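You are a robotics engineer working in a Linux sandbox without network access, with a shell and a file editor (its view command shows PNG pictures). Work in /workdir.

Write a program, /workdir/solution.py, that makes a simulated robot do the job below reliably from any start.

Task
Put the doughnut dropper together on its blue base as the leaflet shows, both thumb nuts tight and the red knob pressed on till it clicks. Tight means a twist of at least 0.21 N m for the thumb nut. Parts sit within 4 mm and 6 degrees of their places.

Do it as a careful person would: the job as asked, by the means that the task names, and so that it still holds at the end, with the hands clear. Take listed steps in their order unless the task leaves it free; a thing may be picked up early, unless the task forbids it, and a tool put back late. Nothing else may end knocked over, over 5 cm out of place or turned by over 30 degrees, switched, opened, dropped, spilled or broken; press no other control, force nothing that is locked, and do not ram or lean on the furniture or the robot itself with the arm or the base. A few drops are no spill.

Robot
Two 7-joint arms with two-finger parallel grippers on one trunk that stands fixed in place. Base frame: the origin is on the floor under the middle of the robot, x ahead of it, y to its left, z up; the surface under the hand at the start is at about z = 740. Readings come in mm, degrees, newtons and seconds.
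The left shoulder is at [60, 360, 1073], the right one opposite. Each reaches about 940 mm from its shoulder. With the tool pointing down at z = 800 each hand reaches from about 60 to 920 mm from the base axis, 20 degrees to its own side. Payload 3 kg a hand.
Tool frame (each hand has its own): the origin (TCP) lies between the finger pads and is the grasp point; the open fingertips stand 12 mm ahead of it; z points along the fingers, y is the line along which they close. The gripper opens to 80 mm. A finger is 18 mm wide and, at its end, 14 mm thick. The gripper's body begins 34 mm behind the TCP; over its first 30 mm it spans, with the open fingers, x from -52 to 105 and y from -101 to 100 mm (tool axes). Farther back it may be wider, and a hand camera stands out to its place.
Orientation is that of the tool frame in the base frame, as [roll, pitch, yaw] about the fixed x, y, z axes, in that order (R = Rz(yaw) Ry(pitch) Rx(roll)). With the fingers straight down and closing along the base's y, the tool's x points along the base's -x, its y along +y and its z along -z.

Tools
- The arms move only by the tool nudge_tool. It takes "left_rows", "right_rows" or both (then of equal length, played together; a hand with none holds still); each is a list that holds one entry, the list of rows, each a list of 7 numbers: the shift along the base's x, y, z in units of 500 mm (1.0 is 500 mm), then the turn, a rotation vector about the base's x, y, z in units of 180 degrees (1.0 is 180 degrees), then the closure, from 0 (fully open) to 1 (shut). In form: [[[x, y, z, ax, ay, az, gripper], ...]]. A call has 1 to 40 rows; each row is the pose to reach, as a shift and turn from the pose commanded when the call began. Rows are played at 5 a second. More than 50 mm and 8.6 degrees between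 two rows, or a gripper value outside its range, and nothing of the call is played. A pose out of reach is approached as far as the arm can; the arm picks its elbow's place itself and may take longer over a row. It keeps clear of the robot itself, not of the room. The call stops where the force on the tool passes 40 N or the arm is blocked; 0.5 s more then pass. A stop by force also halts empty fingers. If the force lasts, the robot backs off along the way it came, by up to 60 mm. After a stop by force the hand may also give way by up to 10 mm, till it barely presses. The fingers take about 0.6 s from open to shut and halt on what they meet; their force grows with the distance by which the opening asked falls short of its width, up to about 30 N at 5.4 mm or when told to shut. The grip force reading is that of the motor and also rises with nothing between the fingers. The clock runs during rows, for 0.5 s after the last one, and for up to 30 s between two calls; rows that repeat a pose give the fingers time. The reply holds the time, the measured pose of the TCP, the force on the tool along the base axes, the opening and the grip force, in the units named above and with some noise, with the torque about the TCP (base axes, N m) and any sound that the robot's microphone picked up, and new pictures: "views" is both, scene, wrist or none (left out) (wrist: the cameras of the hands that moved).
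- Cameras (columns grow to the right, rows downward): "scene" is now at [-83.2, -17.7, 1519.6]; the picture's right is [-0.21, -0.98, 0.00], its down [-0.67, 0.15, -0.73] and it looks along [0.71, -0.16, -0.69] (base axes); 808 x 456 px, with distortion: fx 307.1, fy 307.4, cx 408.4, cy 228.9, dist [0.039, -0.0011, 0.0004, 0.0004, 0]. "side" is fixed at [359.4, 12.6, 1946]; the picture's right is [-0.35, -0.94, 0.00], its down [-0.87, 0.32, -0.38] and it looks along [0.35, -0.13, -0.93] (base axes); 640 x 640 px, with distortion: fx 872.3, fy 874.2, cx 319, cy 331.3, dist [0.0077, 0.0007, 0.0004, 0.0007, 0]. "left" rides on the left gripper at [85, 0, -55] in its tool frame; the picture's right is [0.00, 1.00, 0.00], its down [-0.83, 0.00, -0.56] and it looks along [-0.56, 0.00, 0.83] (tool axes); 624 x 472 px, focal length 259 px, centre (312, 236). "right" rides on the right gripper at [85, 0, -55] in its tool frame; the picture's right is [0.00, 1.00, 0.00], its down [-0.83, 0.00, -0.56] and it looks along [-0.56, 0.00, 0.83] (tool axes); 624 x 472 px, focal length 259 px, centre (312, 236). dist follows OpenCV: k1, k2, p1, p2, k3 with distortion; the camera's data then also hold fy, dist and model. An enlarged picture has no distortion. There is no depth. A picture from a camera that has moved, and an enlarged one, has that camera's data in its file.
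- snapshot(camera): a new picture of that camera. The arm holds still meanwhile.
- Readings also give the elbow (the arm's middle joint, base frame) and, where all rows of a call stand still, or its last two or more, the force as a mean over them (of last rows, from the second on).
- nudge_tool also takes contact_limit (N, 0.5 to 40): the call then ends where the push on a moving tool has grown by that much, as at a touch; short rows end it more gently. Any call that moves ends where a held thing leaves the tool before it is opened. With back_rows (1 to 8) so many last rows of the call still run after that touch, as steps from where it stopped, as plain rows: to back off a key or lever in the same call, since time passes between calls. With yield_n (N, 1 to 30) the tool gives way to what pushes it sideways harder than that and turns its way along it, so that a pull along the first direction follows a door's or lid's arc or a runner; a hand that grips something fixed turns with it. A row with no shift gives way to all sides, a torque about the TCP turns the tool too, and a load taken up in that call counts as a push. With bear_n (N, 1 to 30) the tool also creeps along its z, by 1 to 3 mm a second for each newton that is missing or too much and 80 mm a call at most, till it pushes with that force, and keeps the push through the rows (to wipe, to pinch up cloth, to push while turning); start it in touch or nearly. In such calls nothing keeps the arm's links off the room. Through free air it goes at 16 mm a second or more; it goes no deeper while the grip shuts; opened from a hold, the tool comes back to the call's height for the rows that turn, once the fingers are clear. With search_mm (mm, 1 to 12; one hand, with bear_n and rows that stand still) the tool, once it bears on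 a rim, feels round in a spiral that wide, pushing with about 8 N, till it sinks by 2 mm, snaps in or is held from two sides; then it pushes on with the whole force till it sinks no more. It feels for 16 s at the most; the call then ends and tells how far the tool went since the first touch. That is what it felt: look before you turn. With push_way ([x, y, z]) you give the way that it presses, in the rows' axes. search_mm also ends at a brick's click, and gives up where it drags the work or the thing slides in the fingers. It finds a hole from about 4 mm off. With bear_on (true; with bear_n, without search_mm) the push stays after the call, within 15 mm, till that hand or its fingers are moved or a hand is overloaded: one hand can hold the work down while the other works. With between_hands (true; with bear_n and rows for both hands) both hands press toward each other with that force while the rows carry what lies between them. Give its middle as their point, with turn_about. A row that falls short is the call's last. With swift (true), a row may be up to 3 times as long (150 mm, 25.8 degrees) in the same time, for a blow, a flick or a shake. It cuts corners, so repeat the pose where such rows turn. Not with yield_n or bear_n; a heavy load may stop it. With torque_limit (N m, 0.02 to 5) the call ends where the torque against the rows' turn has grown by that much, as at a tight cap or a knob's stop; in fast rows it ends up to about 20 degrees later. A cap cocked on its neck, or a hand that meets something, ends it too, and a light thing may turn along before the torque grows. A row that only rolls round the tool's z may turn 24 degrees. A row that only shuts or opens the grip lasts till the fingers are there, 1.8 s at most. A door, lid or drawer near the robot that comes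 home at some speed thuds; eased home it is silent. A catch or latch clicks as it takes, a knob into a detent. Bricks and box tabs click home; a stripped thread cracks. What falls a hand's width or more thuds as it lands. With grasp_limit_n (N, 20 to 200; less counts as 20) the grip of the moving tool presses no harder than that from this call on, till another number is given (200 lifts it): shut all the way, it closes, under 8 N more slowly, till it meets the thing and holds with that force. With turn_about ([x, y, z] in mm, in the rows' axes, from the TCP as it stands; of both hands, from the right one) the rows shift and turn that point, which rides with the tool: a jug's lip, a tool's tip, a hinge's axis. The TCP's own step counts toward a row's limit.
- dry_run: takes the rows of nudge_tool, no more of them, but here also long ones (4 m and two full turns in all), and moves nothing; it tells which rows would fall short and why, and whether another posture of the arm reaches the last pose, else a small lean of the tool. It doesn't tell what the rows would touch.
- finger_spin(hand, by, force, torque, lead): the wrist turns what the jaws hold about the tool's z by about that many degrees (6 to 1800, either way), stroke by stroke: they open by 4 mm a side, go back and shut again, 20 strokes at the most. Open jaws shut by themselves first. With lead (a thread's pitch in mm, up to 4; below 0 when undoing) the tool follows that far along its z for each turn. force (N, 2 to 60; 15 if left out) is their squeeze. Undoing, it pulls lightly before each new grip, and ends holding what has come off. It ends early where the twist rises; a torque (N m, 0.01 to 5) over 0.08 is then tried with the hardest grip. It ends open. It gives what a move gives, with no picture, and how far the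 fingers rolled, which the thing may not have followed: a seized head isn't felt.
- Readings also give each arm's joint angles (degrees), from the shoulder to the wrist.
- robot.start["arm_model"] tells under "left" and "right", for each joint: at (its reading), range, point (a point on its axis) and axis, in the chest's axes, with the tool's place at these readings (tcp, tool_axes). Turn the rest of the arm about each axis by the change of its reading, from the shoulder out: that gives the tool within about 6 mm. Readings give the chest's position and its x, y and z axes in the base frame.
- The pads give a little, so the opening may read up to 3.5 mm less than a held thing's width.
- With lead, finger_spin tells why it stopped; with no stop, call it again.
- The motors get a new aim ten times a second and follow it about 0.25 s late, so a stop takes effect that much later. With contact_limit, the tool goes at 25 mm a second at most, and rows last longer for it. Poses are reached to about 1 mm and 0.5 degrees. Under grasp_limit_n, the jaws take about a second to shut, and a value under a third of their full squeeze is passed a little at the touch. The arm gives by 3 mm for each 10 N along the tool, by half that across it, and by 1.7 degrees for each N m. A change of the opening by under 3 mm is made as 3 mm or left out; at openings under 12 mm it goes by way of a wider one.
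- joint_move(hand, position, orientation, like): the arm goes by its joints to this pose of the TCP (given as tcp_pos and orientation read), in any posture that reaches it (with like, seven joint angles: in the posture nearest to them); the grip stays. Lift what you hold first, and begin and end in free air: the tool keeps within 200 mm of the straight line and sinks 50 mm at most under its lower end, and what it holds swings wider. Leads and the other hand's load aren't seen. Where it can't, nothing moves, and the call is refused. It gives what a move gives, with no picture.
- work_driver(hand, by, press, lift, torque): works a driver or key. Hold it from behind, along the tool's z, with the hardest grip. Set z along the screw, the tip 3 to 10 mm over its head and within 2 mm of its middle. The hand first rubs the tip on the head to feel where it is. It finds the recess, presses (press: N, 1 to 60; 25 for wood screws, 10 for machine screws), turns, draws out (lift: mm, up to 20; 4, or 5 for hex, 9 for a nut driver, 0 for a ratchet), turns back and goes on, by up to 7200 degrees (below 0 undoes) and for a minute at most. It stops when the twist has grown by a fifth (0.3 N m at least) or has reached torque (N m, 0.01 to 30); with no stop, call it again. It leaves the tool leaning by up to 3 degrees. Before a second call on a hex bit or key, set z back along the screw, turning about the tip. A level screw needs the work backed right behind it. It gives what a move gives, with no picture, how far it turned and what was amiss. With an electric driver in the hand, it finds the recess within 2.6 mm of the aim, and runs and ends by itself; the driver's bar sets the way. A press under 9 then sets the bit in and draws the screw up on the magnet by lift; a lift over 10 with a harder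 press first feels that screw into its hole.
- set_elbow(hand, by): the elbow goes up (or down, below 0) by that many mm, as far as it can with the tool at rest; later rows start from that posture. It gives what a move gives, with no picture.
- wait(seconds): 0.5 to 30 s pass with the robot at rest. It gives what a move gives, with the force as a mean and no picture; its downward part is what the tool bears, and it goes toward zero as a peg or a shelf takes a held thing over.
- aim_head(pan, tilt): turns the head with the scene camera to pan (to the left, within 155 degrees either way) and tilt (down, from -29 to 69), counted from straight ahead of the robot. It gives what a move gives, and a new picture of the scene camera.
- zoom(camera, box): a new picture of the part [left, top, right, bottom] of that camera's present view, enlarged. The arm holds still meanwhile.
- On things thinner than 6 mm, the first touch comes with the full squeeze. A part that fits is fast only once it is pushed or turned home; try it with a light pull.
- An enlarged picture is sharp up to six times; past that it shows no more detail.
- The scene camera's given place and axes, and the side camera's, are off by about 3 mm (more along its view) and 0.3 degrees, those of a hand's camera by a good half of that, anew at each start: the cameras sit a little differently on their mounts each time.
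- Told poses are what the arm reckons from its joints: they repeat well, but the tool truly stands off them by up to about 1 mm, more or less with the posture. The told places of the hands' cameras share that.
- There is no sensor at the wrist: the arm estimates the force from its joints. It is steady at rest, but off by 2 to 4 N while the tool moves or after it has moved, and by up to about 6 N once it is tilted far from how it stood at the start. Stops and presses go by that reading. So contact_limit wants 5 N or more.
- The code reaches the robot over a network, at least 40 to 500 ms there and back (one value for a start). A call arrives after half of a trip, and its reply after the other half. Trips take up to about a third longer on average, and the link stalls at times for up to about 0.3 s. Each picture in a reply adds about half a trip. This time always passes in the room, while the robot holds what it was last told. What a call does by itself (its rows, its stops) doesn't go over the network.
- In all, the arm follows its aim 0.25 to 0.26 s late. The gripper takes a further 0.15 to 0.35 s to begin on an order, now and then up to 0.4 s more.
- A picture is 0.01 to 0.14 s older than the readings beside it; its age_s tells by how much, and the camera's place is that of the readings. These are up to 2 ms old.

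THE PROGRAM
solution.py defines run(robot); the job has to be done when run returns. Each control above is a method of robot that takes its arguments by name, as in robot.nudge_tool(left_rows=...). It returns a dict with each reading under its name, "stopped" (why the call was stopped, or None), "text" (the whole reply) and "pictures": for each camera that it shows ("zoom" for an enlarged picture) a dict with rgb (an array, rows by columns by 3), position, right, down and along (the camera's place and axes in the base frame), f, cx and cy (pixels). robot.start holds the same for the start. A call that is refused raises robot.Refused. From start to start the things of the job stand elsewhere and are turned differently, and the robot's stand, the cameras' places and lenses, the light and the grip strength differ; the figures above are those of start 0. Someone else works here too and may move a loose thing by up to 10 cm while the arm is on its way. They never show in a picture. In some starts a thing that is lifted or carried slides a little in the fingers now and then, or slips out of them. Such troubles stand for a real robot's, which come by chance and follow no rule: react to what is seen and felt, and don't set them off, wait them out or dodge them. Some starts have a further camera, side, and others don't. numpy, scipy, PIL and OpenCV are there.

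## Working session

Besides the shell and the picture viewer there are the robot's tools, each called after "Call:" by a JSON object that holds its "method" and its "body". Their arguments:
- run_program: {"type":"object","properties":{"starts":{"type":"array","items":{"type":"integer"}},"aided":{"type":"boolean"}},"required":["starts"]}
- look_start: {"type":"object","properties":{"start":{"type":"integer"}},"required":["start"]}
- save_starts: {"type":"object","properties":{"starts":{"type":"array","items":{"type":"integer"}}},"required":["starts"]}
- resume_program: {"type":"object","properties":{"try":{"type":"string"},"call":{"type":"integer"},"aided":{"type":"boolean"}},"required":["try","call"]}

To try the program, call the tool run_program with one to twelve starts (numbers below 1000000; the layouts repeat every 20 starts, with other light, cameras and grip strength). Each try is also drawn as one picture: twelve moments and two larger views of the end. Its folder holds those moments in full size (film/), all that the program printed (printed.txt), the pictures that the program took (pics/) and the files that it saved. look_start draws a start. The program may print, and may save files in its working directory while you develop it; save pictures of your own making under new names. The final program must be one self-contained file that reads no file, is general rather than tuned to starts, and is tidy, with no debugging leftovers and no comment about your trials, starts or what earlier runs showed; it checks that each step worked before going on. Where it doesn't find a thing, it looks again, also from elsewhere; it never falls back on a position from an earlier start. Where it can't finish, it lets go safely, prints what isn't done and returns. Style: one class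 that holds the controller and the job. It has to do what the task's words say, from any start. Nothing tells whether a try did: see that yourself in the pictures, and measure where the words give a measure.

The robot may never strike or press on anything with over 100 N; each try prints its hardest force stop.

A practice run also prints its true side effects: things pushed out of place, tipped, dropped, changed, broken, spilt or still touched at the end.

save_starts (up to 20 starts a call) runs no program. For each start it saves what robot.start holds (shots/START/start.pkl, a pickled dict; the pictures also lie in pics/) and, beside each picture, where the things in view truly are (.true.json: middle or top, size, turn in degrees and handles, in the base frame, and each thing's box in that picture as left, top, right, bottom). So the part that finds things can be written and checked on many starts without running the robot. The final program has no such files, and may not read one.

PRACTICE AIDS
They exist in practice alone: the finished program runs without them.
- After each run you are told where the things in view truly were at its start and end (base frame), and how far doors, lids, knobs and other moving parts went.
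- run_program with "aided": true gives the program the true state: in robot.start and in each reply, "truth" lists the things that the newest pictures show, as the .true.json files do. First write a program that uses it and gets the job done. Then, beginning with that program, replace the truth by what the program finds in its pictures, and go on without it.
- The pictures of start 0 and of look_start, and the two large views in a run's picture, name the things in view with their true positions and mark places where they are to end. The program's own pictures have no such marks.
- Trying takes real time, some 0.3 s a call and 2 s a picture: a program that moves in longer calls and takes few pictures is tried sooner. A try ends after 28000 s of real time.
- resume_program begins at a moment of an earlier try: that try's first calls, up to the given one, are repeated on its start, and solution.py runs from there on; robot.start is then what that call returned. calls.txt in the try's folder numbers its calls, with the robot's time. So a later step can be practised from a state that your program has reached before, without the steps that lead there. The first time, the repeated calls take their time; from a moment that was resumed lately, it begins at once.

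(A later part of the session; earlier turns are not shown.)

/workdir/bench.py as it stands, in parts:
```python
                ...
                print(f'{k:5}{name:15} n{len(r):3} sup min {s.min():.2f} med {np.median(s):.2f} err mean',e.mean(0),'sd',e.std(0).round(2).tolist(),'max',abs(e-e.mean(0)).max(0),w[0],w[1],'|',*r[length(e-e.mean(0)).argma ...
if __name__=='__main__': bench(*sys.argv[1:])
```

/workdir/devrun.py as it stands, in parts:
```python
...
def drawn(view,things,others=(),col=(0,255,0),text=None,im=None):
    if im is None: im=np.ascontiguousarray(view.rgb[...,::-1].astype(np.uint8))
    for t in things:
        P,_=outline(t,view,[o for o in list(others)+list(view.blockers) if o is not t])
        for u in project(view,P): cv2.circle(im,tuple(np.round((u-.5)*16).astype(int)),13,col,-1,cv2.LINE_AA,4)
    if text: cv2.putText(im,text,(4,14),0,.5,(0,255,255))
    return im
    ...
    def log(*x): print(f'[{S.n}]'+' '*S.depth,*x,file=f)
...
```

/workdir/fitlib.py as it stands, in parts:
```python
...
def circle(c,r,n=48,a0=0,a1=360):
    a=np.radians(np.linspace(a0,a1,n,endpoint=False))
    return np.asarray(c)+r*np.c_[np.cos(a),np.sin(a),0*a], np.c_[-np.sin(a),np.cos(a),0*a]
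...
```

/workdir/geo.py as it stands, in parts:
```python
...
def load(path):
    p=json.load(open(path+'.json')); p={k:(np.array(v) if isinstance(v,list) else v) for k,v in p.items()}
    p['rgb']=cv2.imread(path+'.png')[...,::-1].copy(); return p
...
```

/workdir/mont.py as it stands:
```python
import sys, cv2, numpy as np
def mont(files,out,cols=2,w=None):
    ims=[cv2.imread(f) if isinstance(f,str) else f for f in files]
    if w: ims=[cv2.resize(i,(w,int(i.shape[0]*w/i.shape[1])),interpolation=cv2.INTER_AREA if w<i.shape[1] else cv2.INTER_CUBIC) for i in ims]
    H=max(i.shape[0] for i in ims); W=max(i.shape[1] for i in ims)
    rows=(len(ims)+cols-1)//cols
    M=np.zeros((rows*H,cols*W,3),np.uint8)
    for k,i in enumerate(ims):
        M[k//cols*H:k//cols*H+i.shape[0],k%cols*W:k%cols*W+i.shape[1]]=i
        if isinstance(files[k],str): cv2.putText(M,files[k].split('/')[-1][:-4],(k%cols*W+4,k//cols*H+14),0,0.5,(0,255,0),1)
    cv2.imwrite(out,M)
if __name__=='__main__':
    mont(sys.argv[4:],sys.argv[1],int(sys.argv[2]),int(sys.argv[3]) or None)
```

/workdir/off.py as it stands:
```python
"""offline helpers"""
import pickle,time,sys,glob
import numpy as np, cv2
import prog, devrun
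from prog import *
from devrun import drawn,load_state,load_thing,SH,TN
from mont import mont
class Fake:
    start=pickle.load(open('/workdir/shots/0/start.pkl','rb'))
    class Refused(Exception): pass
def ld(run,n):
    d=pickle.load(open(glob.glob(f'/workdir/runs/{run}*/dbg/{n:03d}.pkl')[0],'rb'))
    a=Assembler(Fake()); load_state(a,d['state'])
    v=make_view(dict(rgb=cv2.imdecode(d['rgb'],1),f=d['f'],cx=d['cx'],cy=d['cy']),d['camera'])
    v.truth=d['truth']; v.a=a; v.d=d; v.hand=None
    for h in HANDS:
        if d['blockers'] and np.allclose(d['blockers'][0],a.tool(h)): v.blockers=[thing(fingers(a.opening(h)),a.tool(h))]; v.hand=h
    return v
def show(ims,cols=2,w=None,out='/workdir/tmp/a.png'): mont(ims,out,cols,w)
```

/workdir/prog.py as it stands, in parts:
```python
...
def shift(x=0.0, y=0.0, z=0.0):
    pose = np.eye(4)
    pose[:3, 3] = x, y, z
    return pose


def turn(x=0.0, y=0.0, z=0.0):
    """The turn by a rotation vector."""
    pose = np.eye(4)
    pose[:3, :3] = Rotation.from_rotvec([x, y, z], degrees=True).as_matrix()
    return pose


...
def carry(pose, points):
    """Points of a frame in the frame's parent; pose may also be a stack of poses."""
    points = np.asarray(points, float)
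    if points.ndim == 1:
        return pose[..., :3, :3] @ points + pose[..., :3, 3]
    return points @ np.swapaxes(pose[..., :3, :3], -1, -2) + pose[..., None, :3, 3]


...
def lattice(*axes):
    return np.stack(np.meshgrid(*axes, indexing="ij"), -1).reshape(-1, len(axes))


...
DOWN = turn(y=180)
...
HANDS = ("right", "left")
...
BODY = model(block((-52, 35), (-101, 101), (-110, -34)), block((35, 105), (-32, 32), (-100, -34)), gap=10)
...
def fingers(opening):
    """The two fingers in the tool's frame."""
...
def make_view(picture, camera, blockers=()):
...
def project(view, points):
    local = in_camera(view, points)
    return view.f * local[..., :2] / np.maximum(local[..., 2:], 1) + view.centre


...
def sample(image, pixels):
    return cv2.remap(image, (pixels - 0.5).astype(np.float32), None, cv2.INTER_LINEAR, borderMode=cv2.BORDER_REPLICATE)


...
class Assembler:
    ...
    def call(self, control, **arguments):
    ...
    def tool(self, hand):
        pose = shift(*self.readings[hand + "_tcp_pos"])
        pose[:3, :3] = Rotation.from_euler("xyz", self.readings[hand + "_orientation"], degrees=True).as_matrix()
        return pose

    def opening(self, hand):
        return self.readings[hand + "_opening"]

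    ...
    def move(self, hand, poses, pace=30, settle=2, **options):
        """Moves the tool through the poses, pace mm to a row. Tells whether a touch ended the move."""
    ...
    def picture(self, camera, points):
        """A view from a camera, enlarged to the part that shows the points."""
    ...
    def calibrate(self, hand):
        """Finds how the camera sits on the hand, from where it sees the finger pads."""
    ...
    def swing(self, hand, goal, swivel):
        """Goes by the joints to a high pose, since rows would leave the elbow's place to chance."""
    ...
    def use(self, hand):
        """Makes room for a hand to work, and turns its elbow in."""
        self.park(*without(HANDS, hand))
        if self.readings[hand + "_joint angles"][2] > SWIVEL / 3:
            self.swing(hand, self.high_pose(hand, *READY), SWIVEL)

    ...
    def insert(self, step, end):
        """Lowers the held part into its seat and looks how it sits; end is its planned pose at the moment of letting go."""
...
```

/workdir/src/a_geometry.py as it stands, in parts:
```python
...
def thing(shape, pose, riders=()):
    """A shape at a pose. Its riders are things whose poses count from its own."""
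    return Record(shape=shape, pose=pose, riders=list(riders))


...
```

Call:
{"method": "run_program", "body": {"starts": [0]}}

```text
start 0: the program ran to its end; ended at 48 s after 25 calls; force stops 0; side effects: none; picture: runs/021_start0/film.png
truly, at the start (base frame, mm): dropper base middle [746.0, -130.0, 807.0], turned -89.0 degrees; drip pan middle [693.0, 160.0, 764.0], turned -89.0 degrees; bridge plate middle [691.0, -385.0, 770.0], turned -89.0 degrees; forming sleeve middle [783.0, -299.0, 774.0], turned -89.0 degrees; batter hopper middle [818.0, 126.0, 795.0], turned -89.0 degrees; dropper plunger middle [810.0, -454.0, 839.0], turned 1.0 degrees; spacer tube middle [734.0, 25.0, 787.0], turned -89.0 degrees; spacer tube middle [794.0, 26.0, 787.0], turned -89.0 degrees; plunger knob middle [784.0, -379.0, 766.0], turned -179.0 degrees; thumb nut middle [669.0, 69.0, 760.0], turned -179.0 degrees; thumb nut middle [670.0, 9.0, 760.0], turned -179.0 degrees
truly, at the end (base frame, mm): dropper base middle [746.0, -130.0, 807.0], turned -89.0 degrees; drip pan middle [693.0, 160.0, 764.0], turned -89.0 degrees; bridge plate middle [691.0, -385.0, 770.0], turned -89.0 degrees; forming sleeve middle [783.0, -299.0, 774.0], turned -89.0 degrees; batter hopper middle [818.0, 126.0, 795.0], turned -89.0 degrees; dropper plunger middle [810.0, -454.0, 839.0], turned 1.0 degrees; spacer tube middle [734.0, 25.0, 787.0], turned -89.0 degrees; spacer tube middle [794.0, 26.0, 787.0], turned -89.0 degrees; plunger knob middle [784.0, -379.0, 766.0], turned -179.0 degrees; thumb nut middle [669.0, 69.0, 760.0], turned -179.0 degrees; thumb nut middle [670.0, 9.0, 760.0], turned -179.0 degrees
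```

```bash
cd /workdir && cat > tmp/h1.py <<'E'
import sys; sys.path.insert(0,'/workdir')
from off import *
D=pickle.load(open('runs/021_start0/hand.pkl','rb'))
ims=[]
for i in (0,1,2,5,7,9):
    t,rgb,cam,f,c,op=D[i]
    v=make_view(dict(rgb=rgb,f=f,cx=c[0],cy=c[1]),cam)
    im=drawn(v,[thing(BODY,t),thing(fingers(op),t)])
    u=project(v,t[:3,3]).astype(int); x0=max(0,min(808-520,404-260))
    ims.append(im[:,x0:x0+520])
show(ims,3)
E
python3 tmp/h1.py
```

```text
(no output)
```

View /workdir/tmp/a.png

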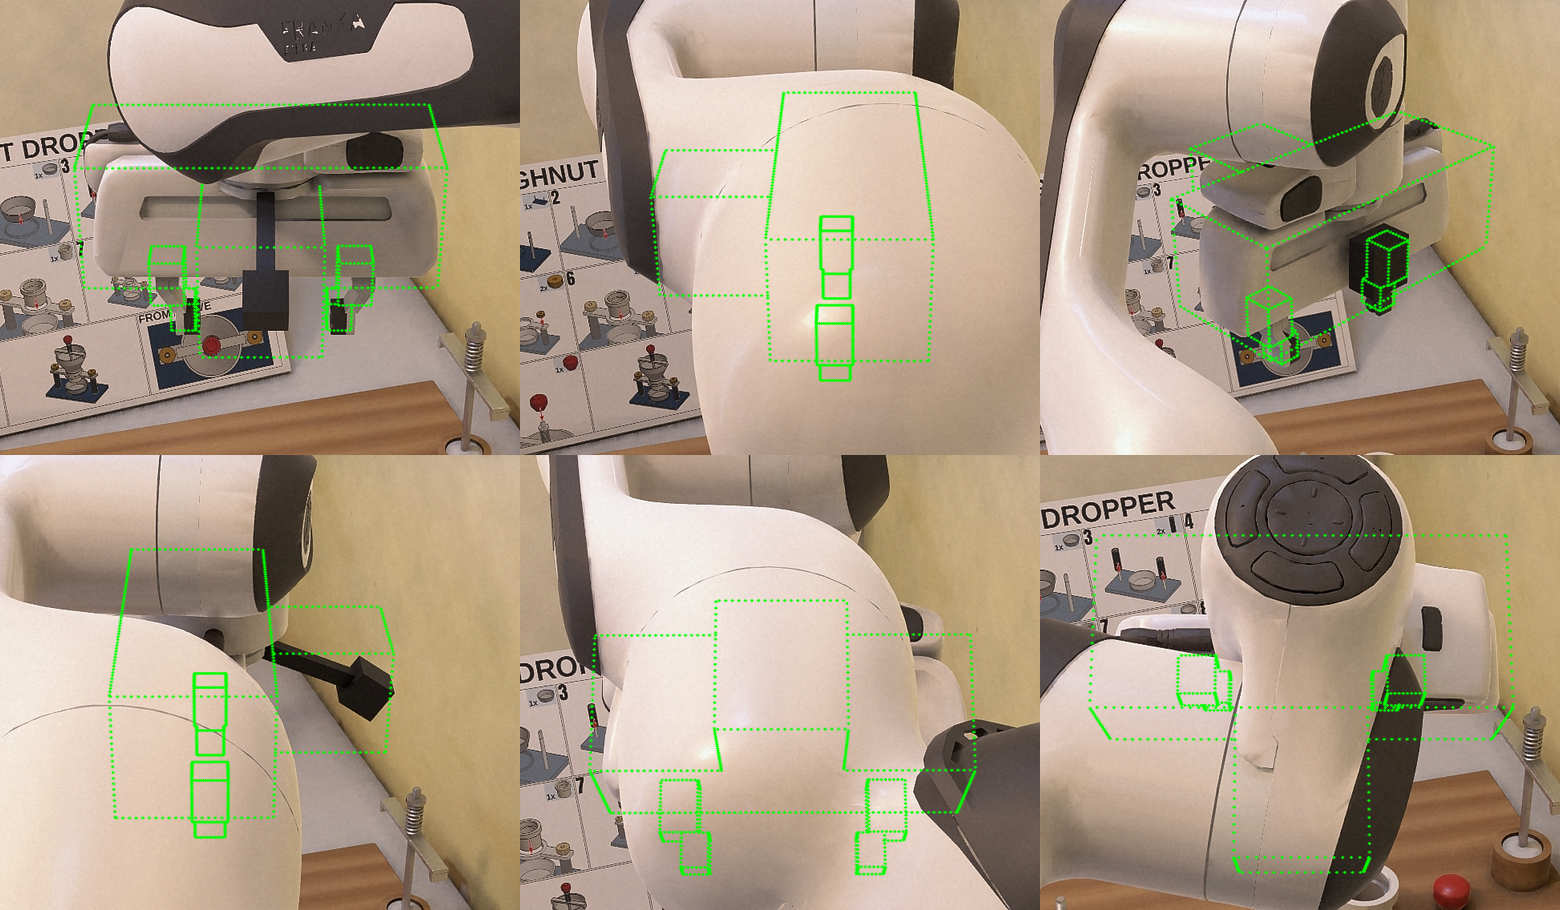

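```bash
cd /workdir && cat > solution.py <<'E'
import sys; sys.path.insert(0,'/workdir')
import devrun,pickle
from prog import *
def act(a,log):
    for h in HANDS: a.calibrate(h)
    a.use('right'); out=[]
    p=np.array([560,-110,1050.])
    a.move('right',[shift(*p)@DOWN],settle=4)
    # left camera looks level along -y at the right hand
    cam=np.eye(4); cam[:3,:3]=np.transpose([[-1,0,0],[0,0,-1],[0,-1,0]]); cam[:3,3]=p+[0,330,55]
    goal=cam@np.linalg.inv(a.mounts['left'])
    log(goal)
    a.call('joint_move',hand='left',position=goal[:3,3].tolist(),orientation=Rotation.from_matrix(goal[:3,:3]).as_euler('xyz',degrees=True).tolist())
    for yaw,op in ((0,80),(-45,80),(-90,80),(-90,40),(-90,0),(-135,0),(-180,0),(-90,0),(0,0),(45,40),(90,40)):
        a.closure['right']=1-op/80
        try: a.move('right',[shift(*p)@turn(z=yaw)@DOWN],settle=5)
        except RuntimeError as e: log(e)
        t=a.tool('right')
        v=a.picture('left',carry(t,lattice([-70,110],[-105,105],[-170,20])))
        w=a.picture('left',carry(t,lattice([-30,30],[-70,70],[-50,15])))
        out.append([(t,x.rgb.astype(np.uint8),x.camera,x.f,x.centre,a.opening('right')) for x in (v,w)])
    pickle.dump(out,open('hand.pkl','wb'))
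def run(robot): devrun.run(robot,action=act)
E
```

```text
(no output)
```

Call:
{"method": "run_program", "body": {"starts": [0], "aided": true}}

```text
start 0: the program ran to its end; ended at 18 s after 12 calls; force stops 0; side effects: none; picture: runs/022_start0/film.png
truly, at the start (base frame, mm): dropper base middle [746.0, -130.0, 807.0], turned -89.0 degrees; drip pan middle [693.0, 160.0, 764.0], turned -89.0 degrees; bridge plate middle [691.0, -385.0, 770.0], turned -89.0 degrees; forming sleeve middle [783.0, -299.0, 774.0], turned -89.0 degrees; batter hopper middle [818.0, 126.0, 795.0], turned -89.0 degrees; dropper plunger middle [810.0, -454.0, 839.0], turned 1.0 degrees; spacer tube middle [734.0, 25.0, 787.0], turned -89.0 degrees; spacer tube middle [794.0, 26.0, 787.0], turned -89.0 degrees; plunger knob middle [784.0, -379.0, 766.0], turned -179.0 degrees; thumb nut middle [669.0, 69.0, 760.0], turned -179.0 degrees; thumb nut middle [670.0, 9.0, 760.0], turned -179.0 degrees
truly, at the end (base frame, mm): dropper base middle [746.0, -130.0, 807.0], turned -89.0 degrees; drip pan middle [693.0, 160.0, 764.0], turned -89.0 degrees; bridge plate middle [691.0, -385.0, 770.0], turned -89.0 degrees; forming sleeve middle [783.0, -299.0, 774.0], turned -89.0 degrees; batter hopper middle [818.0, 126.0, 795.0], turned -89.0 degrees; dropper plunger middle [810.0, -454.0, 839.0], turned 1.0 degrees; spacer tube middle [734.0, 25.0, 787.0], turned -89.0 degrees; spacer tube middle [794.0, 26.0, 787.0], turned -89.0 degrees; plunger knob middle [784.0, -379.0, 766.0], turned -179.0 degrees; thumb nut middle [669.0, 69.0, 760.0], turned -179.0 degrees; thumb nut middle [670.0, 9.0, 760.0], turned -179.0 degrees; doughnut dropper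 board middle [806.0, -129.0, 762.0], turned -89.0 degrees
CRASH
```

```bash
cd /workdir && cat > tmp/h2.py <<'E'
import sys; sys.path.insert(0,'/workdir')
from off import *
D=pickle.load(open('runs/022_start0/hand.pkl','rb'))
def rect(i,k,axis,lo,hi,zlo,zhi,s,off=0):
    """picture resampled on the tool plane through the TCP"""
    t,rgb,cam,f,c,op=D[i][k]
    v=make_view(dict(rgb=rgb,f=f,cx=c[0],cy=c[1]),cam)
    U,Z=np.meshgrid(np.arange(lo,hi,1/s),np.arange(zlo,zhi,1/s))
    P=np.zeros(U.shape+(3,)); P[...,axis]=U; P[...,2]=Z; P[...,1-axis]=off
    im=np.ascontiguousarray(sample(v.rgb,project(v,carry(t,P.reshape(-1,3))).reshape(U.shape+(2,)))[...,::-1].astype(np.uint8))
    for u in range(lo//10*10,hi,10):
        for z in range(zlo//10*10,zhi,10): cv2.circle(im,(int((u-lo)*s),int((z-zlo)*s)),1,(0,255,0) if u%50 and z%50 else (0,0,255),-1)
    for u in range(lo//50*50,hi,50): cv2.putText(im,str(u),(int((u-lo)*s),12),0,.45,(0,0,255))
    for z in range(zlo//50*50,zhi,50): cv2.putText(im,str(z),(0,int((z-zlo)*s)),0,.45,(0,0,255))
    print(i,np.round(carry(np.linalg.inv(t),cam[:3,3])),op)
    return im
if __name__=='__main__': show([rect(0,0,0,-110,130,-180,20,3),rect(2,0,1,-120,120,-180,20,3)],2)
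E
grep -v "nudge" runs/022_start0/out.txt | tail -12 | cut -c1-200; python3 tmp/h2.py
```

```text
Traceback (most recent call last):
  File "/workdir/devrun.py", line 133, in run
    if action: action(a,log)
               ~~~~~~^^^^^^^
  File "solution.py", line 13, in act
    a.call('joint_move',hand='left',position=goal[:3,3].tolist(),orientation=Rotation.from_matrix(goal[:3,:3]).as_euler('xyz',degrees=True).tolist())
    ~~~~~~^^^^^^^^^^^^^^^^^^^^^^^^^^^^^^^^^^^^^^^^^^^^^^^^^^^^^^^^^^^^^^^^^^^^^^^^^^^^^^^^^^^^^^^^^^^^^^^^^^^^^^^^^^^^^^^^^^^^^^^^^^^^^^^^^^^^^^^^^^^
  File "/workdir/prog.py", line 742, in call
    raise RuntimeError(f"{control} was refused: {refusal}") from refusal
RuntimeError: joint_move was refused: it found no way there; nothing moved
Traceback (most recent call last):
  File "/workdir/tmp/h2.py", line 3, in <module>
    D=pickle.load(open('runs/022_start0/hand.pkl','rb'))
                  ~~~~^^^^^^^^^^^^^^^^^^^^^^^^^^^^^^^^^
FileNotFoundError: [Errno 2] No such file or directory: 'runs/022_start0/hand.pkl'
```

View /workdir/tmp/a.png

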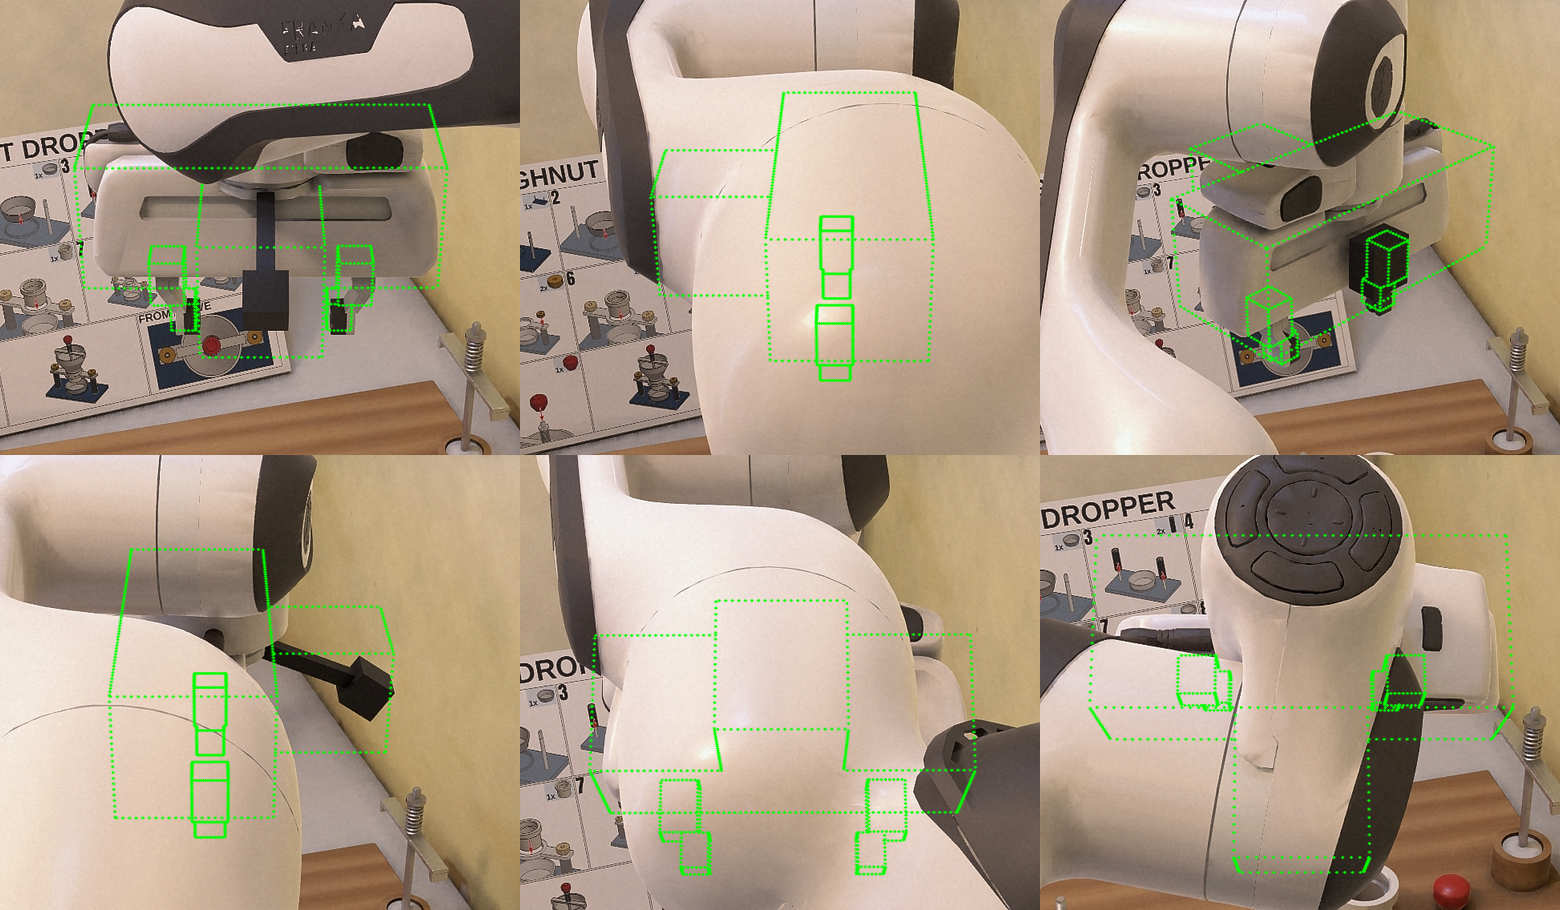

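```bash
cd /workdir && python3 - <<'E'
s=open('solution.py').read()
a=s.index("    cam=np.eye"); b=s.index("    for yaw,op")
s=s[:a]+"""    goal=turn(x=-35)@turn(z=-90)@DOWN; goal[:3,3]=p+[0,330,55]-goal[:3,:3]@CAMERA_MOUNT[:3,3]
    a.swing('left',shift(560,250,1130)@turn(z=-90)@DOWN,0)
    a.move('left',[goal],settle=4)
"""+s[b:]
open('solution.py','w').write(s)
E
sed -i 's/022_start0/023_start0/' tmp/h2.py
```

```text
(no output)
```

Call:
{"method": "run_program", "body": {"starts": [0], "aided": true}}

```text
start 0: the program ran to its end; ended at 56 s after 46 calls; force stops 0; side effects: none; picture: runs/023_start0/film.png
truly, at the start (base frame, mm): dropper base middle [746.0, -130.0, 807.0], turned -89.0 degrees; drip pan middle [693.0, 160.0, 764.0], turned -89.0 degrees; bridge plate middle [691.0, -385.0, 770.0], turned -89.0 degrees; forming sleeve middle [783.0, -299.0, 774.0], turned -89.0 degrees; batter hopper middle [818.0, 126.0, 795.0], turned -89.0 degrees; dropper plunger middle [810.0, -454.0, 839.0], turned 1.0 degrees; spacer tube middle [734.0, 25.0, 787.0], turned -89.0 degrees; spacer tube middle [794.0, 26.0, 787.0], turned -89.0 degrees; plunger knob middle [784.0, -379.0, 766.0], turned -179.0 degrees; thumb nut middle [669.0, 69.0, 760.0], turned -179.0 degrees; thumb nut middle [670.0, 9.0, 760.0], turned -179.0 degrees
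truly, at the end (base frame, mm): dropper base middle [746.0, -130.0, 807.0], turned -89.0 degrees; drip pan middle [693.0, 160.0, 764.0], turned -89.0 degrees; bridge plate middle [691.0, -385.0, 770.0], turned -89.0 degrees; forming sleeve middle [783.0, -299.0, 774.0], turned -89.0 degrees; batter hopper middle [818.0, 126.0, 795.0], turned -89.0 degrees; dropper plunger middle [810.0, -454.0, 839.0], turned 1.0 degrees; spacer tube middle [734.0, 25.0, 787.0], turned -89.0 degrees; spacer tube middle [794.0, 26.0, 787.0], turned -89.0 degrees; plunger knob middle [784.0, -379.0, 766.0], turned -179.0 degrees; thumb nut middle [669.0, 69.0, 760.0], turned -179.0 degrees; thumb nut middle [670.0, 9.0, 760.0], turned -179.0 degrees; doughnut dropper board middle [806.0, -129.0, 762.0], turned -89.0 degrees
```

```bash
cd /workdir && grep -v "nudge" runs/023_start0/out.txt | tail -4 | cut -c1-200; python3 tmp/h2.py
```

```text
[8]    . joint_move l   t 11.5 [ 439.3  359.8 1140.3] o 80.0 F [0.7, 0.7, -2.1] q [  0 -32   0 140   0  72 -90] elb [ -40  360 1384] 
[10]    . joint_move r   t 15.5 [ 650.1 -270.5 1139.4] o 80.0 F [-0.3, -1.0, 1.1] q [ 22   7 -14 100   2  73   8] elb [ 175 -335 1378] 
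[12]    . joint_move l   t 19.9 [ 560.   249.8 1129.9] o 80.0 F [1.6, 1.1, -2.4] q [ 11  -8   1 119   0  69 -78] elb [  95  351 1398] 
[46] END real 37
0 [  1. 329. -56.] 80.0
2 [330.  -2. -56.] 80.0
```

```bash
cd /workdir && ls && wc -l src/*.py prog.py
```

```text
__pycache__
bench.py
build.sh
dev_solution.py
devlib.py
devrun.py
dims.py
dims2.py
ed.py
elb.py
fitlib.py
geo.py
inspect0.py
lg.sh
m1.py
m2.py
m3.py
m4.py
m5.py
mont.py
off.py
out.sh
pics
plantest.py
prog.py
runs
shots
showlog.py
slides.py
solution.py
src
start0
t1.py
t10.py
t11.py
t12.py
t13.py
t2.py
t3.py
t4.py
t5.py
t6.py
t7.py
t8.py
t9.py
tmp
vt.py
   203 src/a_geometry.py
   117 src/b_kit.py
   274 src/c_vision.py
   105 src/d_arm.py
   890 src/e_job.py
  1589 prog.py
  3178 total
```

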